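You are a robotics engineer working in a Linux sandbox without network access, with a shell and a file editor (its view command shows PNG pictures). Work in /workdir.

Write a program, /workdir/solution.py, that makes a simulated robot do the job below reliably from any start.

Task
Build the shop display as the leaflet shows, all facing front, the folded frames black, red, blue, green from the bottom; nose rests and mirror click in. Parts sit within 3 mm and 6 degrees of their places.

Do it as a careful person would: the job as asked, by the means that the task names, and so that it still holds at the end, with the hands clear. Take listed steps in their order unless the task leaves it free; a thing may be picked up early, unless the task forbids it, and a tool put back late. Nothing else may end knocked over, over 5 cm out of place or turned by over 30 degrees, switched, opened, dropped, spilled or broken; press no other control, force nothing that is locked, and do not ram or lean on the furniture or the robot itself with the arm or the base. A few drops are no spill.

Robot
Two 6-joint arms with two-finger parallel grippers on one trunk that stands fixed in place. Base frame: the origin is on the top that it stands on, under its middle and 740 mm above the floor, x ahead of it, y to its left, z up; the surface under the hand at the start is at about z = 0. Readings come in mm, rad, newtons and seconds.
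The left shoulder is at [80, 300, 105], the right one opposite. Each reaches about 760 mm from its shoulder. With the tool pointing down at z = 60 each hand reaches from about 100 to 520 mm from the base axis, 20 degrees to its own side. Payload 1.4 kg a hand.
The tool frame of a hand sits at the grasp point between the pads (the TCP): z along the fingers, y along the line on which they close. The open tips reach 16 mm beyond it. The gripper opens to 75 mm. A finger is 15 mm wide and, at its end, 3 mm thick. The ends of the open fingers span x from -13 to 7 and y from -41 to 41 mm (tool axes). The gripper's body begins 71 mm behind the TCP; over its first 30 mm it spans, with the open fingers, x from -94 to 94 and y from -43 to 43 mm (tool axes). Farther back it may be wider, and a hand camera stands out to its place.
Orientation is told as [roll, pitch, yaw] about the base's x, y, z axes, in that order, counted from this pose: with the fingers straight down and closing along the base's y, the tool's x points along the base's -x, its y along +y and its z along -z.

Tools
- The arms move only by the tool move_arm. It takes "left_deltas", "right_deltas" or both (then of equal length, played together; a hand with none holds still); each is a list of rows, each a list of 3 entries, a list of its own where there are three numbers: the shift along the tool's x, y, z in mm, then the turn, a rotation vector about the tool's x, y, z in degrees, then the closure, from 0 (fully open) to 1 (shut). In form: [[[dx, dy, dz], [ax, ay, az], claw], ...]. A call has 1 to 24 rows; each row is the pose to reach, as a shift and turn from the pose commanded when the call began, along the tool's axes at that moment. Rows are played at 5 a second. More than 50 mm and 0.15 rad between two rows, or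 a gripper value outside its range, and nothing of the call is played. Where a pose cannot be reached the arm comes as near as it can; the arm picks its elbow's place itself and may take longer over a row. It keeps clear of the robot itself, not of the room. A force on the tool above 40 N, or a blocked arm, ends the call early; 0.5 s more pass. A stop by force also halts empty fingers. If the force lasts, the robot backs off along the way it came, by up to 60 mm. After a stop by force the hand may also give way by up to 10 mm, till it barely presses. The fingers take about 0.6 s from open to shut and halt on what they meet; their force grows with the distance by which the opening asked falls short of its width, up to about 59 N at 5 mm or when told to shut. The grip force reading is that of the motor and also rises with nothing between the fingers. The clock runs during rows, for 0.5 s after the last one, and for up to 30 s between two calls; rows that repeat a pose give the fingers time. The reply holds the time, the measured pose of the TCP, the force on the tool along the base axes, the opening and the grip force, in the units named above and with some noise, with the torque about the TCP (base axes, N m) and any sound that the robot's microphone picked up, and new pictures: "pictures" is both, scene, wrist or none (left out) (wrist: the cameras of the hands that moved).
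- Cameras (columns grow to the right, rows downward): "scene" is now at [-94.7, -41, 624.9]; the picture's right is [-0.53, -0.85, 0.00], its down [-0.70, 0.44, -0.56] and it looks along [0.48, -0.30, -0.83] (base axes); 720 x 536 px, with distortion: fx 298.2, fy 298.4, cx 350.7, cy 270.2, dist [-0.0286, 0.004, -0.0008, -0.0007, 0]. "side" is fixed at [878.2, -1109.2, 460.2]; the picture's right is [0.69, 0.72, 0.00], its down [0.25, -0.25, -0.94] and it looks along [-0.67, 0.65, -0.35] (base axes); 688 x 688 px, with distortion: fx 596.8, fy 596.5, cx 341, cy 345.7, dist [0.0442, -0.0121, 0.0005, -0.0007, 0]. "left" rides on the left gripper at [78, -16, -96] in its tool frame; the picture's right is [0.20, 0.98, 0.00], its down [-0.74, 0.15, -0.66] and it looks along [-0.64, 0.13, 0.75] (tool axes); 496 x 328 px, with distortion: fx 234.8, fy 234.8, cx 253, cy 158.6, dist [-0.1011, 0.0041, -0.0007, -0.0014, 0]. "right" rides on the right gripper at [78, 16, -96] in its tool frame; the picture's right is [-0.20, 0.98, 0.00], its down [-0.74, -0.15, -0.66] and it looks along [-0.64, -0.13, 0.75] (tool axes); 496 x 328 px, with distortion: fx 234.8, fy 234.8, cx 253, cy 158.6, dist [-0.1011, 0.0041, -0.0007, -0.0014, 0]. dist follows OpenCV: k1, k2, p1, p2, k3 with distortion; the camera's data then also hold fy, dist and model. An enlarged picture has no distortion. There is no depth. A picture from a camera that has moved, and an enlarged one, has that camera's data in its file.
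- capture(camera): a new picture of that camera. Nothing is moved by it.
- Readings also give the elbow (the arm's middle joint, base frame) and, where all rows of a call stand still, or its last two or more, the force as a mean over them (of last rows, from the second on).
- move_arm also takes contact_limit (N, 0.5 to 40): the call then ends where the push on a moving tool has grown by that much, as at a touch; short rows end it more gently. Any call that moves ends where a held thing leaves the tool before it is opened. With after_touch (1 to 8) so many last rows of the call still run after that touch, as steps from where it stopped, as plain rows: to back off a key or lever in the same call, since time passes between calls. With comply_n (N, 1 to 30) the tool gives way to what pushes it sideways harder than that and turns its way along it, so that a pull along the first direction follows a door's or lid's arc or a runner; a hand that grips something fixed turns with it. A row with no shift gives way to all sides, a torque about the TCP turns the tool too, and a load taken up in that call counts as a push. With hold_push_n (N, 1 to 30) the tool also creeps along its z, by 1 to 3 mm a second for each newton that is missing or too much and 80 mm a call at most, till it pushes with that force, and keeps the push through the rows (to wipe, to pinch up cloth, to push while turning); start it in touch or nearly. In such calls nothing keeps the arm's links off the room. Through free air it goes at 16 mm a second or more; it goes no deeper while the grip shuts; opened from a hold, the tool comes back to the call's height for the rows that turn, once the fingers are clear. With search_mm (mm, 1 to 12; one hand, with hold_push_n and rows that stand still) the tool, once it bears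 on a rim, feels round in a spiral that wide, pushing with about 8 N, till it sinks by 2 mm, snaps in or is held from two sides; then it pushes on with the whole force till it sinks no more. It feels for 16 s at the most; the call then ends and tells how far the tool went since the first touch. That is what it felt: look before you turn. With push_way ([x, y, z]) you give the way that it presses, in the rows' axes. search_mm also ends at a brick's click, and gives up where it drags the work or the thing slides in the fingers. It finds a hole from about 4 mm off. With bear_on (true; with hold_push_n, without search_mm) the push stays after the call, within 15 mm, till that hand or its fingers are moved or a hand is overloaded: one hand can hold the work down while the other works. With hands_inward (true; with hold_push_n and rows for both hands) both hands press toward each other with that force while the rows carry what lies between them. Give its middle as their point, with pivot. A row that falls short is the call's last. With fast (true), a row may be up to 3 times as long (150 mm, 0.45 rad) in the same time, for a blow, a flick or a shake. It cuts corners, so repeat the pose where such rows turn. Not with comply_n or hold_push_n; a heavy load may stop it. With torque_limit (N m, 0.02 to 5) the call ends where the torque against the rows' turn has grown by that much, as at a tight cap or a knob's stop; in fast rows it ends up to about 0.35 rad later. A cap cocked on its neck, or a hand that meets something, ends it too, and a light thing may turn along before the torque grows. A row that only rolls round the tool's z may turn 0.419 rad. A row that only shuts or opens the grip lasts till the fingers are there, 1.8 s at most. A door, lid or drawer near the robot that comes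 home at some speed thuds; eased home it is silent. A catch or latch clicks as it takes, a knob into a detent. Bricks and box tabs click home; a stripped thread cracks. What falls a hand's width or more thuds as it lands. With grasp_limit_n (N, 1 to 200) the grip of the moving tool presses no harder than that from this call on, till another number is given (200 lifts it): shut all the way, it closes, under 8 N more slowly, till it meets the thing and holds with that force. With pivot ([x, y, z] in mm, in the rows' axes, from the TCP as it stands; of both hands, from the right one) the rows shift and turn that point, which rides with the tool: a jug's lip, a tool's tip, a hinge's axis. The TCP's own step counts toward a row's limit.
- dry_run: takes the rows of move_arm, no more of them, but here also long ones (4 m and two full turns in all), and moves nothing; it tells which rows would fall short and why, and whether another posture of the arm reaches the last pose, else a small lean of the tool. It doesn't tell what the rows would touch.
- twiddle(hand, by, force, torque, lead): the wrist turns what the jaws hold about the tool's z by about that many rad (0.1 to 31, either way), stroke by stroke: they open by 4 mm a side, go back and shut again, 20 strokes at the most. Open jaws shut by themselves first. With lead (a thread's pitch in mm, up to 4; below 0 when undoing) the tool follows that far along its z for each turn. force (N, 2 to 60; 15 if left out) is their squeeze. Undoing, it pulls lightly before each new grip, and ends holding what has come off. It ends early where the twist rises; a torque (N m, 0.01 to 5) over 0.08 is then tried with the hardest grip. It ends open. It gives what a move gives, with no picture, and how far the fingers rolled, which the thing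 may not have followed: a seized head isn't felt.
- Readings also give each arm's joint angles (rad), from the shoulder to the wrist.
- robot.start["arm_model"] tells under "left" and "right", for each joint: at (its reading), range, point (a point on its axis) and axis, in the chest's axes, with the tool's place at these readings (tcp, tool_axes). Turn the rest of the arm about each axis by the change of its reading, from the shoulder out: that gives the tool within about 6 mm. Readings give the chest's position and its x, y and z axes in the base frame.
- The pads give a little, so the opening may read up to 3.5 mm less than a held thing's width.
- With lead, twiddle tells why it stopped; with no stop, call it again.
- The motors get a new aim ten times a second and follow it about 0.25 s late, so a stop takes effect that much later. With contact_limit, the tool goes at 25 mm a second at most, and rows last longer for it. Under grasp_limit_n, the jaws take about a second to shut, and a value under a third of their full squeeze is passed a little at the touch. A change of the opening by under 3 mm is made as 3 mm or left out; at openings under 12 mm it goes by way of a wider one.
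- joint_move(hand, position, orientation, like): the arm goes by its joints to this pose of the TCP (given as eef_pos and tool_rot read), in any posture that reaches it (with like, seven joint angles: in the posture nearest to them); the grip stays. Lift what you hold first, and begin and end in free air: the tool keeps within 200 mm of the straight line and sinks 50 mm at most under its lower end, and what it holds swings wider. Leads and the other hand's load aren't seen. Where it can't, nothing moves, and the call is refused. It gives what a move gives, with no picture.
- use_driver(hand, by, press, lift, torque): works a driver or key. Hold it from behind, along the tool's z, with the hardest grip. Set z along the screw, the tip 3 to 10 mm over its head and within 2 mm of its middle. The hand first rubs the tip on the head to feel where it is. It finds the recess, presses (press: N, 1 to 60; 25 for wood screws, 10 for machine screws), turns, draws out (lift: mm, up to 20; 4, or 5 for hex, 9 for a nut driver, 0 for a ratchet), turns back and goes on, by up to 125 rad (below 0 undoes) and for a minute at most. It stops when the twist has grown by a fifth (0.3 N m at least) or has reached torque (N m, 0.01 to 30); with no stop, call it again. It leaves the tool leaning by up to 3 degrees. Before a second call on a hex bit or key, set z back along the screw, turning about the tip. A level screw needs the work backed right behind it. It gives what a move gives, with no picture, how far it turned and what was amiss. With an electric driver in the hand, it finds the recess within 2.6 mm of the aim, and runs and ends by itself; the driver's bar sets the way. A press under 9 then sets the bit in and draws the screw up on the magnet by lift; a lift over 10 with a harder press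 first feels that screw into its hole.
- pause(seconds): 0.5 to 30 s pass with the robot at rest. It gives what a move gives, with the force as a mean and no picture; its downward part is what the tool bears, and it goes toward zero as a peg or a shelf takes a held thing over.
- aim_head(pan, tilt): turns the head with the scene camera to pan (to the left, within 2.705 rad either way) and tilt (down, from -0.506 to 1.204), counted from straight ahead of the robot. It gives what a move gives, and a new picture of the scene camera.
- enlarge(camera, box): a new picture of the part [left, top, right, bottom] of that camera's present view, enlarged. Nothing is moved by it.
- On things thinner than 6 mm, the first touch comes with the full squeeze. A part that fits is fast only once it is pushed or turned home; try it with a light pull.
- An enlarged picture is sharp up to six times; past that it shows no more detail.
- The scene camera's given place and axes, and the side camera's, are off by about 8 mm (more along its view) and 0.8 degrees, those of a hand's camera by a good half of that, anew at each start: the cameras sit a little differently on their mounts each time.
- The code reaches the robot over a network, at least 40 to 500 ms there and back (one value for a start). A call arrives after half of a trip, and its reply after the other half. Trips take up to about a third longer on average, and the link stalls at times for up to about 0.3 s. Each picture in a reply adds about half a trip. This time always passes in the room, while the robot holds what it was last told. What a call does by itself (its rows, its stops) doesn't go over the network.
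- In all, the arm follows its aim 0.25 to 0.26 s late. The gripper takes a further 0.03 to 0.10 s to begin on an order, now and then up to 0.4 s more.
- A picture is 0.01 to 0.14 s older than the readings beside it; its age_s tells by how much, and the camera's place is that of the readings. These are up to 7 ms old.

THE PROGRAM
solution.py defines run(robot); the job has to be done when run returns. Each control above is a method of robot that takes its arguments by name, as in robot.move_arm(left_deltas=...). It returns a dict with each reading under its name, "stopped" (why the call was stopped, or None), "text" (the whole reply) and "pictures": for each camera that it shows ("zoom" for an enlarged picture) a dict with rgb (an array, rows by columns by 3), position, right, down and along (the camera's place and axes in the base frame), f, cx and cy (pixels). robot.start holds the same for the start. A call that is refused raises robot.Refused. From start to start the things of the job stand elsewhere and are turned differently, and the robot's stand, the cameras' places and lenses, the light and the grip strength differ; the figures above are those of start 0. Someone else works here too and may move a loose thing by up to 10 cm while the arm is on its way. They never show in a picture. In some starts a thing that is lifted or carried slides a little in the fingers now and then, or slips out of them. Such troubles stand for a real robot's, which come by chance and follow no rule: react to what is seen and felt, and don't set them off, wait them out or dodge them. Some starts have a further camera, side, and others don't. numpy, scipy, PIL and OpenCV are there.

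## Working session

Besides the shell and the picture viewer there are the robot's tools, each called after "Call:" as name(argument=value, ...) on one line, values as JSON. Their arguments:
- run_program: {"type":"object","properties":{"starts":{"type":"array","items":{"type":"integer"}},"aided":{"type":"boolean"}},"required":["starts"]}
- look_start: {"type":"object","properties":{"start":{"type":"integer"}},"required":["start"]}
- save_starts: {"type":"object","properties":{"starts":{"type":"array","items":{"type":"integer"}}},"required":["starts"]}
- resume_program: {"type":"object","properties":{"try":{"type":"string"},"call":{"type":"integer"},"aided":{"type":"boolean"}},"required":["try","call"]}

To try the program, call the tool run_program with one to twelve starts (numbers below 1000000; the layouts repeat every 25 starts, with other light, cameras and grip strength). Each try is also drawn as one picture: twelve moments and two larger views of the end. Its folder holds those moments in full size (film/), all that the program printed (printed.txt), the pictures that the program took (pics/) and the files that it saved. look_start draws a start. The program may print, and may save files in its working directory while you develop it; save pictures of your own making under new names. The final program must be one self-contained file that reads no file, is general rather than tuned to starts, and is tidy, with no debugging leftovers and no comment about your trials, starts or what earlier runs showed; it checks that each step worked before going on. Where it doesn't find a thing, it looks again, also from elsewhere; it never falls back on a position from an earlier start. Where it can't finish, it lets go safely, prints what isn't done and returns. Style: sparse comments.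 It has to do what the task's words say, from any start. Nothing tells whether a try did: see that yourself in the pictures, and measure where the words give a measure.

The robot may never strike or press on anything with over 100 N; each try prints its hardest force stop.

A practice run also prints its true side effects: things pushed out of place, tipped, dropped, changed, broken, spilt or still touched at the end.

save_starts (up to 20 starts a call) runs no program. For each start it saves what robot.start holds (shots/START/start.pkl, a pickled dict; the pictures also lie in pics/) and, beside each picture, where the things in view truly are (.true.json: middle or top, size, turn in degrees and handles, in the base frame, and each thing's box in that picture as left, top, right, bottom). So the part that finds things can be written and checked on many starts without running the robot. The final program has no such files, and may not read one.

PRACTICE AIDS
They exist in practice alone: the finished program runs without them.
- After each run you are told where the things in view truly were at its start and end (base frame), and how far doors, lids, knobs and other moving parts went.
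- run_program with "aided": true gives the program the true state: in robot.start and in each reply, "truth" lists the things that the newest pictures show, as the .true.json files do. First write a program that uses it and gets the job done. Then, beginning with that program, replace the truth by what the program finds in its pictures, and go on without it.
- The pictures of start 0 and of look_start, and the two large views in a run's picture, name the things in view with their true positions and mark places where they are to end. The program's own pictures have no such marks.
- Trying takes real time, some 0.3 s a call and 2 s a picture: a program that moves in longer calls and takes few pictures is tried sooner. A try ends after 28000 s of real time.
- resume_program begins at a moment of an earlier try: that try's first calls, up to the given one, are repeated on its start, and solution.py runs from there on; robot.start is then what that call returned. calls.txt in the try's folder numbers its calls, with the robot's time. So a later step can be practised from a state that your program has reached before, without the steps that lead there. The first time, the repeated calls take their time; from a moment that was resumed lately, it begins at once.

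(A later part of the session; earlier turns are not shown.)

Call:
run_program(starts=[187,188,189,190,191,192,193,194,195,196,197,198])

```text
start 187: the program ran to its end; ended at 1853 s after 916 calls; force stops 0; side effects: none; picture: runs/042_start187/film.png
truly, at the start (base frame, mm): display plinth middle [299.0, -319.0, 10.0], turned 84.0 degrees; stepped side panel middle [283.0, -558.0, 91.0], turned 90.0 degrees; stepped side panel middle [283.0, -502.0, 91.0], turned 90.0 degrees; display shelf middle [422.0, -54.0, 6.0], turned 98.0 degrees; new square frame middle [238.0, -714.0, 21.0], turned 97.0 degrees; display shelf middle [346.0, -54.0, 6.0], turned 92.0 degrees; new oval frame middle [436.0, -663.0, 20.0], turned 96.0 degrees; display shelf middle [277.0, -71.0, 6.0], turned 87.0 degrees; new round frame middle [190.0, -705.0, 23.0], turned 81.0 degrees; display shelf middle [191.0, -72.0, 6.0], turned 93.0 degrees; new square frame middle [296.0, -732.0, 21.0], turned 104.0 degrees; header board middle [115.0, -65.0, 38.0], turned 90.0 degrees; name plate middle [115.0, -685.0, 21.0], turned 90.0 degrees; nose rest middle [205.0, 95.0, 20.0], turned 90.0 degrees; nose rest middle [270.0, 95.0, 20.0], turned 90.0 degrees; nose rest middle [335.0, 95.0, 20.0], turned 90.0 degrees
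truly, at the end (base frame, mm): display plinth middle [314.0, -340.0, 10.0], turned 92.0 degrees; stepped side panel middle [306.0, -439.0, 95.0], turned 92.0 degrees; stepped side panel middle [300.0, -273.0, 95.0], turned 92.0 degrees; display shelf middle [408.0, -353.0, 42.0], turned 92.0 degrees; new square frame middle [416.0, -352.0, 63.0], turned 92.0 degrees; display shelf middle [350.0, -354.0, 72.0], turned 92.0 degrees; new oval frame middle [358.0, -354.0, 92.0], turned 92.0 degrees; display shelf middle [292.0, -356.0, 102.0], turned 92.0 degrees; new round frame middle [299.0, -356.0, 125.0], turned 92.0 degrees; display shelf middle [234.0, -358.0, 132.0], turned 92.0 degrees; new square frame middle [242.0, -357.0, 153.0], turned 92.0 degrees; header board middle [187.0, -359.0, 194.0], turned 92.0 degrees; name plate middle [446.0, -352.0, 25.0], turned 92.0 degrees; nose rest middle [304.0, -356.0, 108.0], turned 91.0 degrees; nose rest middle [362.0, -354.0, 78.0], turned 91.0 degrees; nose rest middle [246.0, -357.0, 138.0], turned 91.0 degrees
the display is built

start 188: the program ran to its end; ended at 2199 s after 1174 calls; force stops 0; side effects: none; picture: runs/042_start188/film.png
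truly, at the start (base frame, mm): display plinth middle [301.0, -347.0, 10.0], turned 90.0 degrees; stepped side panel middle [283.0, -558.0, 91.0], turned 90.0 degrees; stepped side panel middle [283.0, -502.0, 91.0], turned 90.0 degrees; display shelf middle [433.0, -45.0, 6.0], turned 92.0 degrees; new square frame middle [303.0, -684.0, 21.0], turned 81.0 degrees; display shelf middle [342.0, -78.0, 6.0], turned 100.0 degrees; new oval frame middle [426.0, -723.0, 20.0], turned 99.0 degrees; display shelf middle [262.0, -60.0, 6.0], turned 90.0 degrees; new round frame middle [205.0, -706.0, 23.0], turned 76.0 degrees; display shelf middle [172.0, -79.0, 6.0], turned 93.0 degrees; new square frame middle [360.0, -672.0, 21.0], turned 80.0 degrees; header board middle [115.0, -65.0, 38.0], turned 90.0 degrees; name plate middle [115.0, -685.0, 21.0], turned 90.0 degrees; nose rest middle [205.0, 95.0, 20.0], turned 90.0 degrees; nose rest middle [270.0, 95.0, 20.0], turned 90.0 degrees; nose rest middle [335.0, 95.0, 20.0], turned 90.0 degrees
truly, at the end (base frame, mm): display plinth middle [301.0, -347.0, 10.0], turned 90.0 degrees; stepped side panel middle [289.0, -445.0, 95.0], turned 90.0 degrees; stepped side panel middle [289.0, -279.0, 95.0], turned 90.0 degrees; display shelf middle [395.0, -362.0, 42.0], turned 90.0 degrees; new square frame middle [403.0, -362.0, 63.0], turned 89.0 degrees; display shelf middle [336.0, -362.0, 72.0], turned 90.0 degrees; new oval frame middle [344.0, -362.0, 92.0], turned 90.0 degrees; display shelf middle [221.0, -362.0, 132.0], turned 90.0 degrees; new round frame middle [286.0, -362.0, 125.0], turned 90.0 degrees; display shelf middle [279.0, -362.0, 102.0], turned 90.0 degrees; new square frame middle [139.0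, -384.0, 20.0], turned 116.0 degrees; header board middle [173.0, -361.0, 194.0], turned 90.0 degrees; name plate middle [433.0, -362.0, 25.0], turned 90.0 degrees; nose rest middle [348.0, -362.0, 78.0], turned 89.0 degrees; nose rest middle [407.0, -362.0, 48.0], turned 90.0 degrees; nose rest middle [233.0, -362.0, 138.0], turned 89.0 degrees
trouble: the green is not where it should be
trouble: could not find: green
trouble: could not find: green
gave up
not done: frame 4

start 189: the program ran to its end; ended at 1709 s after 949 calls; force stops 0; side effects: none; picture: runs/042_start189/film.png
truly, at the start (base frame, mm): display plinth middle [301.0, -311.0, 10.0], turned 85.0 degrees; stepped side panel middle [283.0, -558.0, 91.0], turned 90.0 degrees; stepped side panel middle [283.0, -502.0, 91.0], turned 90.0 degrees; display shelf middle [401.0, -57.0, 6.0], turned 91.0 degrees; new square frame middle [266.0, -690.0, 21.0], turned 90.0 degrees; display shelf middle [338.0, -46.0, 6.0], turned 90.0 degrees; new oval frame middle [445.0, -658.0, 20.0], turned 92.0 degrees; display shelf middle [265.0, -56.0, 6.0], turned 90.0 degrees; new round frame middle [159.0, -711.0, 23.0], turned 84.0 degrees; display shelf middle [177.0, -54.0, 6.0], turned 89.0 degrees; new square frame middle [330.0, -663.0, 21.0], turned 98.0 degrees; header board middle [115.0, -65.0, 38.0], turned 90.0 degrees; name plate middle [115.0, -685.0, 21.0], turned 90.0 degrees; nose rest middle [205.0, 95.0, 20.0], turned 90.0 degrees; nose rest middle [270.0, 95.0, 20.0], turned 90.0 degrees; nose rest middle [335.0, 95.0, 20.0], turned 90.0 degrees
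truly, at the end (base frame, mm): display plinth middle [308.0, -337.0, 10.0], turned 92.0 degrees; stepped side panel middle [299.0, -435.0, 95.0], turned 92.0 degrees; stepped side panel middle [294.0, -269.0, 95.0], turned 92.0 degrees; display shelf middle [402.0, -349.0, 42.0], turned 92.0 degrees; new square frame middle [410.0, -349.0, 63.0], turned 92.0 degrees; display shelf middle [344.0, -351.0, 72.0], turned 92.0 degrees; new oval frame middle [351.0, -351.0, 92.0], turned 92.0 degrees; display shelf middle [286.0, -353.0, 102.0], turned 91.0 degrees; new round frame middle [293.0, -352.0, 125.0], turned 92.0 degrees; display shelf middle [227.0, -354.0, 132.0], turned 92.0 degrees; new square frame middle [234.0, -354.0, 153.0], turned 92.0 degrees; header board middle [180.0, -355.0, 194.0], turned 92.0 degrees; name plate middle [440.0, -348.0, 25.0], turned 92.0 degrees; nose rest middle [356.0, -351.0, 78.0], turned 91.0 degrees; nose rest middle [414.0, -349.0, 48.0], turned 92.0 degrees; nose rest middle [239.0, -354.0, 138.0], turned 92.0 degrees
trouble: the shelf is not where it should be
the display is built

start 190: the program ran to its end; ended at 1754 s after 902 calls; force stops 0; side effects: none; picture: runs/042_start190/film.png
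truly, at the start (base frame, mm): display plinth middle [310.0, -307.0, 10.0], turned 86.0 degrees; stepped side panel middle [283.0, -558.0, 91.0], turned 90.0 degrees; stepped side panel middle [283.0, -502.0, 91.0], turned 90.0 degrees; display shelf middle [433.0, -42.0, 6.0], turned 86.0 degrees; new square frame middle [250.0, -698.0, 21.0], turned 94.0 degrees; display shelf middle [339.0, -65.0, 6.0], turned 88.0 degrees; new oval frame middle [387.0, -740.0, 20.0], turned 118.0 degrees; display shelf middle [262.0, -43.0, 6.0], turned 94.0 degrees; new round frame middle [179.0, -723.0, 23.0], turned 84.0 degrees; display shelf middle [177.0, -63.0, 6.0], turned 85.0 degrees; new square frame middle [298.0, -681.0, 21.0], turned 95.0 degrees; header board middle [115.0, -65.0, 38.0], turned 90.0 degrees; name plate middle [115.0, -685.0, 21.0], turned 90.0 degrees; nose rest middle [205.0, 95.0, 20.0], turned 90.0 degrees; nose rest middle [270.0, 95.0, 20.0], turned 90.0 degrees; nose rest middle [335.0, 95.0, 20.0], turned 90.0 degrees
truly, at the end (base frame, mm): display plinth middle [308.0, -336.0, 10.0], turned 90.0 degrees; stepped side panel middle [296.0, -268.0, 95.0], turned 90.0 degrees; stepped side panel middle [296.0, -434.0, 95.0], turned 90.0 degrees; display shelf middle [402.0, -351.0, 42.0], turned 90.0 degrees; new square frame middle [409.0, -352.0, 63.0], turned 90.0 degrees; display shelf middle [344.0, -352.0, 72.0], turned 90.0 degrees; new oval frame middle [351.0, -352.0, 92.0], turned 90.0 degrees; display shelf middle [228.0, -351.0, 132.0], turned 90.0 degrees; new round frame middle [293.0, -352.0, 125.0], turned 90.0 degrees; display shelf middle [286.0, -352.0, 102.0], turned 90.0 degrees; new square frame middle [235.0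, -352.0, 153.0], turned 90.0 degrees; header board middle [180.0, -351.0, 194.0], turned 90.0 degrees; name plate middle [440.0, -351.0, 25.0], turned 90.0 degrees; nose rest middle [356.0, -351.0, 78.0], turned 90.0 degrees; nose rest middle [414.0, -351.0, 48.0], turned 90.0 degrees; nose rest middle [240.0, -351.0, 138.0], turned 90.0 degrees
trouble: the shelf is not where it should be
the display is built

start 191: the program ran to its end; ended at 1960 s after 1074 calls; force stops 0; side effects: none; picture: runs/042_start191/film.png
truly, at the start (base frame, mm): display plinth middle [281.0, -314.0, 10.0], turned 94.0 degrees; stepped side panel middle [283.0, -558.0, 91.0], turned 90.0 degrees; stepped side panel middle [283.0, -502.0, 91.0], turned 90.0 degrees; display shelf middle [415.0, -51.0, 6.0], turned 79.0 degrees; new square frame middle [285.0, -696.0, 21.0], turned 92.0 degrees; display shelf middle [331.0, -59.0, 6.0], turned 92.0 degrees; new oval frame middle [429.0, -727.0, 20.0], turned 87.0 degrees; display shelf middle [262.0, -60.0, 6.0], turned 90.0 degrees; new round frame middle [203.0, -699.0, 23.0], turned 64.0 degrees; display shelf middle [177.0, -67.0, 6.0], turned 86.0 degrees; new square frame middle [367.0, -703.0, 21.0], turned 98.0 degrees; header board middle [115.0, -65.0, 38.0], turned 90.0 degrees; name plate middle [115.0, -685.0, 21.0], turned 90.0 degrees; nose rest middle [205.0, 95.0, 20.0], turned 90.0 degrees; nose rest middle [270.0, 95.0, 20.0], turned 90.0 degrees; nose rest middle [335.0, 95.0, 20.0], turned 90.0 degrees
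truly, at the end (base frame, mm): display plinth middle [298.0, -341.0, 10.0], turned 91.0 degrees; stepped side panel middle [285.0, -273.0, 95.0], turned 91.0 degrees; stepped side panel middle [289.0, -439.0, 95.0], turned 91.0 degrees; display shelf middle [392.0, -354.0, 42.0], turned 91.0 degrees; new square frame middle [399.0, -355.0, 63.0], turned 91.0 degrees; display shelf middle [334.0, -356.0, 72.0], turned 91.0 degrees; new oval frame middle [342.0, -355.0, 92.0], turned 91.0 degrees; display shelf middle [276.0, -357.0, 102.0], turned 91.0 degrees; new round frame middle [283.0, -356.0, 125.0], turned 91.0 degrees; display shelf middle [218.0, -358.0, 132.0], turned 91.0 degrees; new square frame middle [226.0, -358.0, 153.0], turned 91.0 degrees; header board middle [171.0, -358.0, 194.0], turned 91.0 degrees; name plate middle [431.0, -353.0, 25.0], turned 91.0 degrees; nose rest middle [346.0, -355.0, 78.0], turned 91.0 degrees; nose rest middle [404.0, -354.0, 48.0], turned 91.0 degrees; nose rest middle [230.0, -357.0, 138.0], turned 90.0 degrees
trouble: the red is not where it should be
the display is built

start 192: the program ran to its end; ended at 2445 s after 1186 calls; force stops 0; side effects: none; picture: runs/042_start192/film.png
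truly, at the start (base frame, mm): display plinth middle [300.0, -317.0, 10.0], turned 86.0 degrees; stepped side panel middle [283.0, -558.0, 91.0], turned 90.0 degrees; stepped side panel middle [283.0, -502.0, 91.0], turned 90.0 degrees; display shelf middle [403.0, -70.0, 6.0], turned 87.0 degrees; new square frame middle [165.0, -681.0, 21.0], turned 99.0 degrees; display shelf middle [331.0, -41.0, 6.0], turned 90.0 degrees; new oval frame middle [421.0, -666.0, 20.0], turned 98.0 degrees; display shelf middle [260.0, -41.0, 6.0], turned 92.0 degrees; new round frame middle [230.0, -687.0, 23.0], turned 102.0 degrees; display shelf middle [190.0, -59.0, 6.0], turned 94.0 degrees; new square frame middle [333.0, -674.0, 21.0], turned 63.0 degrees; header board middle [115.0, -65.0, 38.0], turned 90.0 degrees; name plate middle [115.0, -685.0, 21.0], turned 90.0 degrees; nose rest middle [205.0, 95.0, 20.0], turned 90.0 degrees; nose rest middle [270.0, 95.0, 20.0], turned 90.0 degrees; nose rest middle [335.0, 95.0, 20.0], turned 90.0 degrees
truly, at the end (base frame, mm): display plinth middle [298.0, -341.0, 10.0], turned 90.0 degrees; stepped side panel middle [285.0, -274.0, 95.0], turned 90.0 degrees; stepped side panel middle [287.0, -440.0, 95.0], turned 90.0 degrees; display shelf middle [391.0, -356.0, 42.0], turned 90.0 degrees; new square frame middle [398.0, -356.0, 63.0], turned 90.0 degrees; display shelf middle [333.0, -356.0, 72.0], turned 90.0 degrees; new oval frame middle [341.0, -356.0, 92.0], turned 90.0 degrees; display shelf middle [275.0, -357.0, 102.0], turned 90.0 degrees; new round frame middle [284.0, -358.0, 125.0], turned 90.0 degrees; display shelf middle [217.0, -357.0, 132.0], turned 90.0 degrees; new square frame middle [225.0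, -357.0, 153.0], turned 90.0 degrees; header board middle [170.0, -357.0, 194.0], turned 90.0 degrees; name plate middle [430.0, -356.0, 25.0], turned 90.0 degrees; nose rest middle [345.0, -356.0, 78.0], turned 90.0 degrees; nose rest middle [403.0, -356.0, 48.0], turned 90.0 degrees; nose rest middle [229.0, -357.0, 138.0], turned 90.0 degrees
trouble: the right arm was stopped: stopped in row 9 (right hand): the held thing left the tool; the commanded pose is now the measured one
trouble: the right arm was stopped: stopped in row 8 (right hand): the held thing left the tool; the commanded pose is now the measured one
the display is built

start 193: the program ran to its end; ended at 2101 s after 1082 calls; force stops 0; side effects: none; picture: runs/042_start193/film.png
truly, at the start (base frame, mm): display plinth middle [287.0, -326.0, 10.0], turned 91.0 degrees; stepped side panel middle [283.0, -558.0, 91.0], turned 90.0 degrees; stepped side panel middle [283.0, -502.0, 91.0], turned 90.0 degrees; display shelf middle [431.0, -71.0, 6.0], turned 86.0 degrees; new square frame middle [302.0, -704.0, 21.0], turned 97.0 degrees; display shelf middle [340.0, -46.0, 6.0], turned 96.0 degrees; new oval frame middle [429.0, -716.0, 20.0], turned 92.0 degrees; display shelf middle [251.0, -67.0, 6.0], turned 91.0 degrees; new round frame middle [198.0, -729.0, 23.0], turned 77.0 degrees; display shelf middle [180.0, -78.0, 6.0], turned 95.0 degrees; new square frame middle [377.0, -713.0, 21.0], turned 99.0 degrees; header board middle [115.0, -65.0, 38.0], turned 90.0 degrees; name plate middle [115.0, -685.0, 21.0], turned 90.0 degrees; nose rest middle [205.0, 95.0, 20.0], turned 90.0 degrees; nose rest middle [270.0, 95.0, 20.0], turned 90.0 degrees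; nose rest middle [335.0, 95.0, 20.0], turned 90.0 degrees
truly, at the end (base frame, mm): display plinth middle [292.0, -340.0, 10.0], turned 90.0 degrees; stepped side panel middle [281.0, -272.0, 95.0], turned 90.0 degrees; stepped side panel middle [280.0, -438.0, 95.0], turned 90.0 degrees; display shelf middle [327.0, -355.0, 72.0], turned 90.0 degrees; new square frame middle [393.0, -355.0, 63.0], turned 90.0 degrees; display shelf middle [385.0, -356.0, 42.0], turned 90.0 degrees; new oval frame middle [334.0, -356.0, 92.0], turned 90.0 degrees; display shelf middle [211.0, -355.0, 132.0], turned 90.0 degrees; new round frame middle [277.0, -356.0, 125.0], turned 90.0 degrees; display shelf middle [270.0, -355.0, 102.0], turned 90.0 degrees; new square frame middle [219.0, -356.0, 153.0], turned 89.0 degrees; header board middle [165.0, -354.0, 194.0], turned 90.0 degrees; name plate middle [424.0, -355.0, 25.0], turned 90.0 degrees; nose rest middle [339.0, -356.0, 78.0], turned 89.0 degrees; nose rest middle [397.0, -356.0, 48.0], turned 90.0 degrees; nose rest middle [223.0, -355.0, 138.0], turned 89.0 degrees
trouble: the header does not sit well
the display is built

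start 194: the program ran to its end; ended at 1791 s after 922 calls; force stops 0; side effects: none; picture: runs/042_start194/film.png
truly, at the start (base frame, mm): display plinth middle [312.0, -299.0, 10.0], turned 90.0 degrees; stepped side panel middle [283.0, -558.0, 91.0], turned 90.0 degrees; stepped side panel middle [283.0, -502.0, 91.0], turned 90.0 degrees; display shelf middle [413.0, -59.0, 6.0], turned 99.0 degrees; new square frame middle [261.0, -683.0, 21.0], turned 88.0 degrees; display shelf middle [336.0, -60.0, 6.0], turned 90.0 degrees; new oval frame middle [434.0, -716.0, 20.0], turned 81.0 degrees; display shelf middle [253.0, -57.0, 6.0], turned 89.0 degrees; new round frame middle [210.0, -723.0, 23.0], turned 108.0 degrees; display shelf middle [181.0, -61.0, 6.0], turned 89.0 degrees; new square frame middle [365.0, -671.0, 21.0], turned 90.0 degrees; header board middle [115.0, -65.0, 38.0], turned 90.0 degrees; name plate middle [115.0, -685.0, 21.0], turned 90.0 degrees; nose rest middle [205.0, 95.0, 20.0], turned 90.0 degrees; nose rest middle [270.0, 95.0, 20.0], turned 90.0 degrees; nose rest middle [335.0, 95.0, 20.0], turned 90.0 degrees
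truly, at the end (base frame, mm): display plinth middle [311.0, -328.0, 10.0], turned 92.0 degrees; stepped side panel middle [303.0, -426.0, 95.0], turned 92.0 degrees; stepped side panel middle [297.0, -260.0, 95.0], turned 92.0 degrees; display shelf middle [405.0, -340.0, 42.0], turned 92.0 degrees; new square frame middle [413.0, -339.0, 63.0], turned 91.0 degrees; display shelf middle [347.0, -342.0, 72.0], turned 92.0 degrees; new oval frame middle [355.0, -341.0, 92.0], turned 92.0 degrees; display shelf middle [289.0, -343.0, 102.0], turned 92.0 degrees; new round frame middle [295.0, -343.0, 125.0], turned 92.0 degrees; display shelf middle [231.0, -345.0, 132.0], turned 92.0 degrees; new square frame middle [239.0, -345.0, 153.0], turned 92.0 degrees; header board middle [184.0, -347.0, 194.0], turned 92.0 degrees; name plate middle [444.0, -339.0, 25.0], turned 92.0 degrees; nose rest middle [301.0, -343.0, 108.0], turned 91.0 degrees; nose rest middle [417.0, -340.0, 48.0], turned 91.0 degrees; nose rest middle [243.0, -344.0, 138.0], turned 91.0 degrees
the display is built

start 195: the program ran to its end; ended at 2527 s after 1363 calls; force stops 0; side effects: none; picture: runs/042_start195/film.png
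truly, at the start (base frame, mm): display plinth middle [309.0, -319.0, 10.0], turned 94.0 degrees; stepped side panel middle [283.0, -558.0, 91.0], turned 90.0 degrees; stepped side panel middle [283.0, -502.0, 91.0], turned 90.0 degrees; display shelf middle [430.0, -57.0, 6.0], turned 91.0 degrees; new square frame middle [311.0, -671.0, 21.0], turned 85.0 degrees; display shelf middle [332.0, -60.0, 6.0], turned 87.0 degrees; new oval frame middle [404.0, -737.0, 20.0], turned 103.0 degrees; display shelf middle [258.0, -59.0, 6.0], turned 89.0 degrees; new round frame middle [235.0, -731.0, 23.0], turned 93.0 degrees; display shelf middle [191.0, -46.0, 6.0], turned 90.0 degrees; new square frame middle [355.0, -687.0, 21.0], turned 89.0 degrees; header board middle [115.0, -65.0, 38.0], turned 90.0 degrees; name plate middle [115.0, -685.0, 21.0], turned 90.0 degrees; nose rest middle [205.0, 95.0, 20.0], turned 90.0 degrees; nose rest middle [270.0, 95.0, 20.0], turned 90.0 degrees; nose rest middle [335.0, 95.0, 20.0], turned 90.0 degrees
truly, at the end (base frame, mm): display plinth middle [309.0, -319.0, 10.0], turned 94.0 degrees; stepped side panel middle [303.0, -418.0, 95.0], turned 94.0 degrees; stepped side panel middle [293.0, -252.0, 95.0], turned 94.0 degrees; display shelf middle [403.0, -329.0, 42.0], turned 94.0 degrees; new square frame middle [410.0, -328.0, 63.0], turned 94.0 degrees; display shelf middle [345.0, -332.0, 72.0], turned 94.0 degrees; new oval frame middle [352.0, -332.0, 92.0], turned 93.0 degrees; display shelf middle [287.0, -336.0, 102.0], turned 94.0 degrees; new round frame middle [294.0, -333.0, 125.0], turned 94.0 degrees; display shelf middle [229.0, -340.0, 132.0], turned 94.0 degrees; new square frame middle [118.0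, -384.0, 7.0], turned 88.0 degrees; header board middle [181.0, -324.0, 194.0], turned 94.0 degrees; name plate middle [441.0, -325.0, 25.0], turned 94.0 degrees; nose rest middle [357.0, -331.0, 78.0], turned 94.0 degrees; nose rest middle [415.0, -328.0, 48.0], turned 93.0 degrees; nose rest middle [241.0, -339.0, 138.0], turned 93.0 degrees
trouble: the shelf is not where it should be
trouble: the green does not go in
trouble: the green is not where it should be
trouble: could not find: green
trouble: could not find: green
gave up
not done: frame 4

start 196: the program ran to its end; ended at 1746 s after 917 calls; force stops 0; side effects: none; picture: runs/042_start196/film.png
truly, at the start (base frame, mm): display plinth middle [301.0, -319.0, 10.0], turned 92.0 degrees; stepped side panel middle [283.0, -558.0, 91.0], turned 90.0 degrees; stepped side panel middle [283.0, -502.0, 91.0], turned 90.0 degrees; display shelf middle [419.0, -46.0, 6.0], turned 99.0 degrees; new square frame middle [296.0, -709.0, 21.0], turned 92.0 degrees; display shelf middle [334.0, -56.0, 6.0], turned 97.0 degrees; new oval frame middle [434.0, -725.0, 20.0], turned 101.0 degrees; display shelf middle [260.0, -68.0, 6.0], turned 88.0 degrees; new round frame middle [187.0, -699.0, 23.0], turned 117.0 degrees; display shelf middle [194.0, -63.0, 6.0], turned 92.0 degrees; new square frame middle [371.0, -719.0, 21.0], turned 104.0 degrees; header board middle [115.0, -65.0, 38.0], turned 90.0 degrees; name plate middle [115.0, -685.0, 21.0], turned 90.0 degrees; nose rest middle [205.0, 95.0, 20.0], turned 90.0 degrees; nose rest middle [270.0, 95.0, 20.0], turned 90.0 degrees; nose rest middle [335.0, 95.0, 20.0], turned 90.0 degrees
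truly, at the end (base frame, mm): display plinth middle [311.0, -345.0, 10.0], turned 92.0 degrees; stepped side panel middle [304.0, -443.0, 95.0], turned 92.0 degrees; stepped side panel middle [296.0, -277.0, 95.0], turned 92.0 degrees; display shelf middle [405.0, -356.0, 42.0], turned 93.0 degrees; new square frame middle [413.0, -356.0, 63.0], turned 92.0 degrees; display shelf middle [347.0, -358.0, 72.0], turned 92.0 degrees; new oval frame middle [355.0, -358.0, 92.0], turned 93.0 degrees; display shelf middle [289.0, -361.0, 102.0], turned 92.0 degrees; new round frame middle [297.0, -361.0, 125.0], turned 92.0 degrees; display shelf middle [231.0, -363.0, 132.0], turned 93.0 degrees; new square frame middle [239.0, -363.0, 153.0], turned 93.0 degrees; header board middle [184.0, -365.0, 194.0], turned 92.0 degrees; name plate middle [444.0, -354.0, 25.0], turned 92.0 degrees; nose rest middle [359.0, -358.0, 78.0], turned 93.0 degrees; nose rest middle [417.0, -356.0, 48.0], turned 92.0 degrees; nose rest middle [243.0, -363.0, 138.0], turned 92.0 degrees
the display is built

start 197: the program ran to its end; ended at 1844 s after 1030 calls; force stops 0; side effects: none; picture: runs/042_start197/film.png
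truly, at the start (base frame, mm): display plinth middle [282.0, -318.0, 10.0], turned 96.0 degrees; stepped side panel middle [283.0, -558.0, 91.0], turned 90.0 degrees; stepped side panel middle [283.0, -502.0, 91.0], turned 90.0 degrees; display shelf middle [437.0, -63.0, 6.0], turned 90.0 degrees; new square frame middle [291.0, -684.0, 21.0], turned 97.0 degrees; display shelf middle [332.0, -65.0, 6.0], turned 93.0 degrees; new oval frame middle [412.0, -663.0, 20.0], turned 97.0 degrees; display shelf middle [262.0, -50.0, 6.0], turned 93.0 degrees; new round frame middle [228.0, -685.0, 23.0], turned 99.0 degrees; display shelf middle [182.0, -64.0, 6.0], turned 98.0 degrees; new square frame middle [357.0, -710.0, 21.0], turned 81.0 degrees; header board middle [115.0, -65.0, 38.0], turned 90.0 degrees; name plate middle [115.0, -685.0, 21.0], turned 90.0 degrees; nose rest middle [205.0, 95.0, 20.0], turned 90.0 degrees; nose rest middle [270.0, 95.0, 20.0], turned 90.0 degrees; nose rest middle [335.0, 95.0, 20.0], turned 90.0 degrees
truly, at the end (base frame, mm): display plinth middle [282.0, -318.0, 10.0], turned 96.0 degrees; stepped side panel middle [264.0, -252.0, 95.0], turned 96.0 degrees; stepped side panel middle [280.0, -417.0, 95.0], turned 96.0 degrees; display shelf middle [262.0, -335.0, 102.0], turned 96.0 degrees; new square frame middle [384.0, -323.0, 63.0], turned 95.0 degrees; display shelf middle [377.0, -324.0, 42.0], turned 96.0 degrees; new oval frame middle [327.0, -330.0, 92.0], turned 95.0 degrees; display shelf middle [203.0, -341.0, 132.0], turned 95.0 degrees; new round frame middle [269.0, -335.0, 125.0], turned 95.0 degrees; display shelf middle [319.0, -330.0, 72.0], turned 95.0 degrees; new square frame middle [211.0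, -340.0, 153.0], turned 95.0 degrees; header board middle [156.0, -345.0, 194.0], turned 96.0 degrees; name plate middle [415.0, -320.0, 25.0], turned 96.0 degrees; nose rest middle [331.0, -329.0, 78.0], turned 95.0 degrees; nose rest middle [389.0, -323.0, 48.0], turned 96.0 degrees; nose rest middle [215.0, -340.0, 138.0], turned 95.0 degrees
trouble: the shelf is not where it should be
the display is built

start 198: the program ran to its end; ended at 1757 s after 1008 calls; force stops 0; side effects: none; picture: runs/042_start198/film.png
truly, at the start (base frame, mm): display plinth middle [279.0, -327.0, 10.0], turned 84.0 degrees; stepped side panel middle [283.0, -558.0, 91.0], turned 90.0 degrees; stepped side panel middle [283.0, -502.0, 91.0], turned 90.0 degrees; display shelf middle [429.0, -68.0, 6.0], turned 94.0 degrees; new square frame middle [285.0, -731.0, 21.0], turned 72.0 degrees; display shelf middle [330.0, -50.0, 6.0], turned 90.0 degrees; new oval frame middle [432.0, -710.0, 20.0], turned 77.0 degrees; display shelf middle [262.0, -51.0, 6.0], turned 90.0 degrees; new round frame middle [198.0, -676.0, 23.0], turned 99.0 degrees; display shelf middle [201.0, -44.0, 6.0], turned 91.0 degrees; new square frame middle [350.0, -679.0, 21.0], turned 79.0 degrees; header board middle [115.0, -65.0, 38.0], turned 90.0 degrees; name plate middle [115.0, -685.0, 21.0], turned 90.0 degrees; nose rest middle [205.0, 95.0, 20.0], turned 90.0 degrees; nose rest middle [270.0, 95.0, 20.0], turned 90.0 degrees; nose rest middle [335.0, 95.0, 20.0], turned 90.0 degrees
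truly, at the end (base frame, mm): display plinth middle [294.0, -352.0, 10.0], turned 91.0 degrees; stepped side panel middle [281.0, -285.0, 95.0], turned 91.0 degrees; stepped side panel middle [284.0, -451.0, 95.0], turned 91.0 degrees; display shelf middle [388.0, -366.0, 42.0], turned 91.0 degrees; new square frame middle [396.0, -367.0, 63.0], turned 91.0 degrees; display shelf middle [330.0, -367.0, 72.0], turned 91.0 degrees; new oval frame middle [338.0, -368.0, 92.0], turned 91.0 degrees; display shelf middle [272.0, -367.0, 102.0], turned 91.0 degrees; new round frame middle [280.0, -367.0, 125.0], turned 91.0 degrees; display shelf middle [214.0, -368.0, 132.0], turned 91.0 degrees; new square frame middle [221.0, -368.0, 153.0], turned 91.0 degrees; header board middle [167.0, -369.0, 194.0], turned 91.0 degrees; name plate middle [426.0, -365.0, 25.0], turned 91.0 degrees; nose rest middle [342.0, -367.0, 78.0], turned 91.0 degrees; nose rest middle [400.0, -366.0, 48.0], turned 91.0 degrees; nose rest middle [226.0, -368.0, 138.0], turned 91.0 degrees
trouble: the red is not where it should be
the display is built
```

```bash
cd /workdir && for r in 188 195; do echo "=== $r"; n=$(grep -n "install frame 3" runs/042_start$r/say.txt | head -1 | cut -d: -f1); tail -n +$n runs/042_start$r/say.txt | cut -c1-190; done
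```

```text
=== 188
887 == 23 install frame 3
887 plan green 7.00 [215.23 -79.82   0.22]
894   look 1.5s plinth:74/126 header:75/180 green:76/340 strip:98/247 panel:76/32 shelf:80/22 shelf:91/20 shelf:65/25 red:79/29
899   look 1.3s plinth:75/149 header:75/181 green:72/370 strip:97/352 panel:76/31 shelf:100/23 shelf:92/23 shelf:88/12 red:91/23
902 grasp green [-0.0 0.1 0.1 | 0.3 0.3 0.2]
903 closed 10.30
908   look 1.2s plinth:79/205 header:75/154 green:88/433 strip:97/369 panel:75/27 shelf:100/25 shelf:90/21 shelf:82/12 red:89/28
908 held [-0.8 0.8 0.8 | 0.1 -0.8 1.1]
915   look 3.5s mirror:73/38 rest:45/24 rack:100/53 panel:98/73 panel:90/128 header:91/374 plate:95/14 shelf:93/495 shelf:89/49 shelf:98/68 shelf:72/110 black:71/142 red:89/230 blue:82/324 g
921   look 4.1s mirror:73/39 rest:82/29 rest:83/11 rack:100/45 panel:98/81 panel:89/124 header:86/362 plate:95/14 shelf:92/467 shelf:88/50 shelf:98/66 shelf:81/140 black:67/109 red:88/238 bl
927   look 3.8s mirror:69/38 rest:74/27 rack:100/47 panel:100/83 panel:89/123 header:83/382 plate:95/14 shelf:84/464 shelf:91/48 shelf:100/68 shelf:79/123 black:69/113 red:89/239 blue:80/338
928 hover 0 [0. 0.] [-0.1 0.3 -0.3 | 0.4 -0.2 -0.3] [0.22 0.27 0.23]
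931 dipped [ 1.05 -1.19  4.18] [-1.8  1.   4.6]
937   look 4.2s mirror:65/38 rest:70/27 rack:100/48 panel:97/83 panel:87/128 header:80/382 plate:95/14 shelf:77/454 shelf:91/49 shelf:100/69 shelf:77/129 black:66/120 red:88/243 blue:79/335 
939 hover 0 [0. 0.] [0.3 0.5 0.1 | 1.2 -0.4 -0.2] [0.26 0.29 0.25]
942 dipped [ 0.56 -0.79  3.74] [-1.8  0.2  4.7]
948   look 3.8s mirror:76/38 rest:56/26 rack:100/48 panel:100/85 panel:87/126 header:82/379 plate:95/14 shelf:83/448 shelf:89/49 shelf:100/70 shelf:79/124 black:65/126 red:89/242 blue:81/340
949 hover 0 [0. 0.] [0.1 0.9 -0.0 | 1.4 -0.6 -0.2] [0.24 0.28 0.24]
952 dipped [ 0.26 -0.57  3.88] [-2.2 -0.5  4. ]
958   look 3.7s mirror:82/38 rest:62/24 rack:98/50 panel:100/85 panel:86/120 header:81/380 plate:95/14 shelf:81/446 shelf:89/48 shelf:100/71 shelf:77/120 black:68/129 red:89/239 blue:81/340 
962 hover 0 [0. 0.] [-0.3 1.2 -0.2 | 1.2 0.2 -0.5] [0.31 0.34 0.3 ]
965 dipped [ 1.87 -0.06  4.12] [-1.6  0.3  5.5]
972   look 3.5s mirror:79/38 rack:98/51 panel:98/79 panel:84/121 header:86/366 plate:95/14 shelf:75/422 shelf:89/48 shelf:100/71 shelf:76/114 black:69/135 red:90/235 blue:81/337 green:63/537
978   look 3.9s mirror:76/38 rack:100/49 panel:97/80 panel:83/124 header:87/373 plate:95/14 shelf:82/429 shelf:89/48 shelf:100/69 shelf:80/122 black:70/124 red:90/235 blue:80/342 green:63/52
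978 hover 0 [0. 0.] [-0.1 1.1 -0.0 | 0.9 -0.2 -0.3] [0.22 0.27 0.23]
979 dipped [-0.31  0.28  0.32] [-1.   1.1  1.5]
986   look 5.9s mirror:82/38 rest:76/31 rest:100/12 rack:100/54 panel:100/85 panel:90/168 header:94/343 plate:95/14 shelf:74/420 shelf:91/49 shelf:97/69 shelf:78/96 black:72/165 red:88/244 b
990   look 6.0s mirror:79/38 rest:77/31 rest:100/12 rack:98/55 panel:100/85 panel:93/158 header:92/343 plate:95/14 shelf:95/449 shelf:92/50 shelf:98/70 shelf:83/97 black:72/165 red:90/242 bl
990 lost sight green
990 trouble the green is not where it should be
997   look 8.0s mirror:81/38 rest:45/12 rest:100/13 plinth:90/13 rack:95/77 panel:98/89 panel:94/99 header:95/409 plate:95/15 shelf:100/55 shelf:83/74 shelf:79/77 shelf:94/83 black:73/289 re
1001   look 7.8s mirror:81/38 rest:53/11 rest:100/13 plinth:90/13 rack:95/77 panel:100/88 panel:93/98 header:95/412 plate:95/14 shelf:100/55 shelf:82/74 shelf:81/78 shelf:93/83 black:73/289 
1001 lost sight green
1004   look 3.7s mirror:79/92 plinth:98/205 panel:94/184 header:96/179 shelf:100/52 shelf:98/71 shelf:98/40 shelf:97/72 red:68/35 blue:79/66 panel:99/12 black:84/39 green:23/30
1087 trouble could not find: green
1172 trouble could not find: green
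1172 note GAVE UP
=== 195
871 == 23 install frame 3
871 plan green 6.98 [ 352.57 -690.74   -0.09]
878   look 0.5s rack:100/28 plate :74/17 green:77/240
885   look 0.5s rack:100/28 green:69/213
889 grasp green [0.1 -0.3 -0.4 | -0.1 -0.9 0.2]
890 closed 9.80
895   look 1.0s rack:99/27 plate :75/10 green:71/235
895 held [-0.7 1.7 1.4 | 1.0 -0.4 0.7]
901   look 3.7s mirror:74/37 rest:91/11 rack:78/34 panel:94/33 panel:80/85 header:80/332 shelf:92/1004 shelf:95/40 shelf:87/127 shelf:94/38 black:73/107 red:76/63 blue:79/257 green:60/420 re
909   look 4.0s mirror:73/39 rest:92/25 rest:100/19 rack:75/19 panel:98/44 panel:79/90 header:67/314 plate:76/10 shelf:92/746 shelf:96/49 shelf:85/153 shelf:93/33 black:71/114 red:78/75 blue
918   look 3.9s mirror:73/40 rest:93/15 rest:100/19 rack:75/17 panel:95/43 panel:86/81 header:66/308 shelf:93/805 shelf:96/48 shelf:82/150 shelf:91/35 black:68/117 red:86/76 blue:79/268 gree
920 note caught 4.50
925   look 3.6s mirror:71/37 rest:97/38 rest:100/18 rack:69/30 panel:93/40 panel:86/94 header:78/313 shelf:95/941 shelf:96/47 shelf:93/230 shelf:93/33 black:71/103 red:87/62 blue:79/244 gree
930   look 4.2s mirror:75/38 rest:89/39 rest:100/19 plinth:75/10 rack:86/25 panel:96/41 panel:80/93 header:68/311 plate:76/10 shelf:93/910 shelf:96/48 shelf:83/153 shelf:97/35 black:69/112 r
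931 hover 0 [0. 0.] [-0.3 0.1 0.1 | -0.1 0.4 -0.0] [0.24 0.28 0.25]
934 dipped [-0.88 -9.92  3.38] [-1.   0.3  2.9]
940   look 8.4s mirror:78/39 rest:70/21 rest:100/19 rack:77/24 panel:87/41 panel:83/95 header:70/311 shelf:98/48 shelf:88/151 shelf:94/35 black:70/112 red:80/66 blue:79/264 green:56/424 shel
942 hover 0 [0. 0.] [0.0 0.1 0.8 | 0.1 0.1 0.2] [0.3  0.34 0.31]
944 dipped [-0.72 -9.47  3.18] [-0.9  0.1  4.2]
950   look 6.8s mirror:80/39 rest:88/36 rest:100/18 rack:77/21 panel:90/42 panel:83/95 shelf:50/993 shelf:96/48 shelf:93/248 shelf:91/36 black:71/112 red:86/65 blue:78/266 green:54/421 heade
950 hover 0 [0. 0.] [-0.1 0.6 -0.2 | -0.0 -0.0 -0.4] [0.23 0.28 0.25]
951 dipped [-0.35 -6.24  3.9 ] [-2.3 -0.3  3.3]
958   look 6.9s mirror:77/39 rest:89/40 rest:100/18 rack:87/22 panel:85/42 panel:76/94 shelf:46/1016 shelf:96/48 shelf:83/149 shelf:94/36 black:70/111 red:83/68 blue:79/270 green:50/427 head
959 hover 0 [0. 0.] [0.8 0.5 -0.2 | 0.3 -0.4 -0.3] [0.25 0.3  0.26]
961 dipped [-1.19 -7.42  2.88] [-1.7 -0.3  2.3]
968   look 7.1s mirror:77/41 rest:94/39 rest:100/16 rack:90/22 panel:88/42 panel:82/91 shelf:66/1035 shelf:94/45 shelf:74/149 shelf:94/38 black:68/116 red:78/66 blue:80/269 green:50/428 head
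973 hover 0 [0. 0.] [0.1 0.6 -0.4 | 0.5 -0.2 -0.6] [0.31 0.34 0.31]
974 dipped [-0.16 -5.46  3.16] [-1.  -0.2  3.2]
980   look 6.0s mirror:80/40 rest:48/46 rest:92/13 rack:87/25 panel:83/37 panel:80/93 shelf:94/42 shelf:82/178 shelf:94/38 black:67/116 red:75/64 blue:62/274 green:57/450 header:12/282 shelf
986 hover 0 [0. 0.] [0.1 0.8 0.4 | 1.0 -0.0 -0.8] [0.35 0.38 0.35]
988 dipped [-1.11 -8.7   2.57] [-0.3  0.   3.1]
994   look 7.1s mirror:76/41 rest:82/34 rest:100/15 rack:85/24 panel:76/37 panel:79/96 shelf:50/991 shelf:69/43 shelf:71/154 shelf:94/38 black:69/115 red:76/63 blue:73/274 green:52/436 heade
1000 hover 0 [0. 0.] [0.6 1.0 -0.4 | 1.0 -0.4 -0.9] [0.32 0.35 0.32]
1003 dipped [-0.99 -7.57  2.8 ] [-1.3 -0.5  3. ]
1009   look 6.5s mirror:63/40 rest:53/34 rack:86/22 panel:70/36 panel:81/96 shelf:69/43 shelf:80/154 shelf:97/38 black:68/116 red:67/64 blue:66/272 green:63/433 header:11/304 shelf:30/1015
1012 hover 0 [0. 0.] [-0.2 0.7 -0.7 | 0.7 -0.2 -0.3] [0.3  0.34 0.31]
1015 dipped [-1.54 -8.55  2.91] [-0.3  0.8  3.2]
1021   look 6.4s mirror:55/40 rest:85/36 rack:87/23 panel:58/35 panel:84/106 shelf:87/42 shelf:79/149 shelf:97/38 black:69/116 red:72/61 blue:67/274 green:51/432 header:11/290 shelf:28/1061
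1021 hover 0 [0. 0.] [0.8 1.1 1.1 | 1.2 -0.2 -1.0] [0.24 0.3  0.26]
1023 dipped [-1.16 -7.84  2.54] [-0.8 -0.1  2.7]
1024 trouble the green does not go in
1033   look 2.6s mirror:40/100 plinth:71/174 header:85/73 green:37/351 strip:83/221 panel:51/29 shelf:94/19 shelf:77/24 shelf:63/20 shelf:63/25 red:75/11 blue:77/18
1037   look 3.9s mirror:49/99 plinth:72/184 header:79/71 strip:83/219 panel:46/29 shelf:94/20 shelf:69/24 shelf:68/20 shelf:63/22 red:75/11 blue:77/18 green:28/345
1037 lost sight green
1038 hover 0 [0. 0.] [0.3 0.7 -0.2 | -0.3 0.4 -0.2] [2.91 2.38 2.59]
1041 dipped [ 1.12  0.36 -0.03] [-2.6 -3.4  6.2]
1048   look 2.1s mirror:72/68 plinth:79/304 header:86/115 green:47/300 strip:82/242 panel:55/25 shelf:87/17 shelf:59/18 blue:71/14
1048 seated green [0.7 -0.2 2.0 | 1.4 -0.5 -0.6] 1.00 
1048 plan green 7.00 [ 215.24 -112.27    1.98]
1055   look 2.6s mirror:87/71 plinth:59/242 header:85/112 strip:98/192 panel:69/27 shelf:90/17 shelf:67/17 shelf:88/33 shelf:96/26 black:60/25 red:56/30 blue:77/32 green:29/313
1059   look 1.6s mirror:86/72 plinth:64/241 header:85/112 green:46/296 strip:97/191 panel:69/27 shelf:75/17 shelf:67/17 shelf:91/33 shelf:88/25 black:60/25 red:54/31 blue:79/32
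1064   look 1.7s mirror:88/77 plinth:62/255 header:86/115 green:41/330 strip:98/203 panel:71/34 shelf:71/13 shelf:90/36 shelf:96/24 black:77/13 red:63/34 blue:64/35
1068   look 1.8s mirror:89/77 plinth:59/254 header:86/115 green:49/331 strip:97/200 panel:68/35 shelf:71/13 shelf:86/36 shelf:94/22 black:61/12 red:63/34 blue:67/35
1070 grasp green [-0.7 0.1 -0.4 | 0.0 0.3 0.3]
1071 closed 10.50
1076   look 1.7s mirror:90/88 plinth:62/285 header:87/81 green:63/371 strip:98/220 panel:64/36 shelf:86/14 shelf:96/33 shelf:91/25 black:85/14 red:58/36 blue:72/30
1076 held [-1.5 -0.4 -1.8 | -1.0 -0.5 1.7]
1083   look 6.8s mirror:50/39 rest:99/18 plinth:66/37 rack:92/83 panel:47/31 panel:88/164 shelf:42/394 shelf:97/67 shelf:62/166 shelf:97/49 black:72/118 red:79/228 blue:71/439 green:64/572 r
1089   look 6.7s mirror:44/39 rest:55/24 rest:75/11 rack:90/76 panel:53/35 panel:91/175 shelf:42/416 shelf:98/60 shelf:62/191 shelf:96/52 black:70/112 red:80/230 blue:69/420 green:57/568 pli
1092 hover 0 [0. 0.] [-0.5 0.3 -0.5 | 0.0 0.1 0.2] [0.29 0.33 0.29]
1095 dipped [ 0.51 -1.32  4.28] [-2.   0.9  3.9]
1102   look 7.4s mirror:46/39 rest:91/13 rack:91/72 panel:55/37 panel:87/161 shelf:42/277 shelf:96/63 shelf:63/164 shelf:95/48 black:70/120 red:81/233 blue:62/463 green:61/567 rest:31/24 hea
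1105 hover 0 [0. 0.] [0.2 0.9 -0.5 | 1.1 0.0 0.0] [0.27 0.31 0.28]
1107 dipped [0.31 0.93 4.29] [-2.2 -0.4  4.7]
1115   look 7.8s rest:83/11 rack:94/69 panel:54/43 panel:90/169 shelf:40/404 shelf:98/65 shelf:62/181 shelf:97/49 black:71/121 red:82/238 blue:69/453 green:62/551 mirror:26/41 rest:32/24 pli
1121   look 7.3s mirror:46/41 rest:51/24 rest:83/11 rack:93/72 panel:64/43 panel:88/168 shelf:43/438 shelf:98/62 shelf:63/194 shelf:98/50 black:71/115 red:82/234 blue:71/440 green:63/549 pli
1121 hover 0 [ 0. -0.] [0.4 0.8 -0.1 | 0.9 -0.4 -0.2] [0.22 0.28 0.22]
1124 dipped [0.01 0.1  4.03] [-1.3  0.4  3.2]
1131   look 7.4s mirror:44/39 rest:57/22 rack:95/73 panel:56/38 panel:87/164 shelf:40/418 shelf:98/60 shelf:65/194 shelf:98/52 black:72/113 red:82/232 blue:76/432 green:56/543 plinth:10/29 h
1133 hover 0 [-0. -0.] [0.4 0.3 -0.4 | 1.0 -0.6 0.2] [0.27 0.31 0.27]
1135 dipped [-0.21  0.16  4.11] [-1.4  0.7  2.9]
1142   look 7.5s mirror:45/40 rest:71/17 rest:75/11 plinth:65/44 rack:94/73 panel:59/38 panel:89/164 shelf:40/432 shelf:96/59 shelf:62/205 shelf:96/51 black:72/115 red:82/234 blue:77/422 gre
1144 hover 0 [0. 0.] [0.3 0.6 -0.4 | 0.8 -0.6 0.1] [0.27 0.32 0.28]
1147 dipped [ 0.14 -0.64  3.81] [-1.2  0.6  4.8]
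1154   look 7.1s mirror:45/40 rest:35/20 rest:86/15 rack:96/72 panel:56/38 panel:88/166 shelf:40/454 shelf:96/61 shelf:61/195 shelf:98/52 black:70/113 red:81/230 blue:79/432 green:55/546 pli
1154 hover 0 [-0. -0.] [0.6 0.9 -0.3 | 0.8 -1.0 -0.1] [0.23 0.28 0.24]
1157 dipped [ 0.9  -0.52  3.73] [-1.7  2.3  4.4]
1166   look 9.6s mirror:47/41 rest:80/20 rest:83/25 plinth:60/46 rack:94/77 panel:61/43 panel:87/168 shelf:57/412 shelf:98/61 shelf:60/193 shelf:98/52 black:70/128 red:82/242 blue:76/443 gre
1167 hover 0 [-0. -0.] [-0.0 0.5 -0.1 | 0.6 -0.1 -0.0] [0.24 0.29 0.25]
1168 dipped [-0.1  -0.23  0.41] [-0.8  0.5 -0.5]
1175   look 6.6s mirror:46/41 rest:58/31 rest:94/21 rack:94/84 panel:61/45 panel:89/174 shelf:74/324 shelf:96/70 shelf:66/115 shelf:95/67 black:67/143 red:78/238 blue:84/449 plinth:13/34 hea
1179   look 7.5s mirror:46/41 rest:61/31 rest:95/26 plinth:15/33 rack:92/83 panel:64/44 panel:90/178 shelf:70/322 shelf:98/71 shelf:61/112 shelf:96/65 black:67/143 red:80/237 blue:80/448 hea
1179 lost sight green
1179 trouble the green is not where it should be
1186   look 8.4s mirror:46/41 rest:99/12 plinth:99/20 rack:95/65 panel:64/51 panel:91/86 shelf:74/47 shelf:86/77 shelf:89/55 shelf:94/39 black:66/223 red:77/280 blue:76/317 header:15/412 gre
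1190   look 8.3s mirror:46/41 rest:99/12 plinth:93/19 rack:94/65 panel:67/51 panel:91/87 shelf:74/47 shelf:85/77 shelf:90/55 shelf:94/39 black:67/223 red:76/280 blue:79/318 header:10/416 gre
1190 lost sight green
1193   look 4.1s mirror:72/99 plinth:64/211 panel:86/174 shelf:96/35 shelf:99/75 shelf:100/58 blue:66/36 panel:100/15 black:65/32 red:57/19 header:10/160 shelf:9/50 green:8/35
1276 trouble could not find: green
1361 trouble could not find: green
1361 note GAVE UP
```

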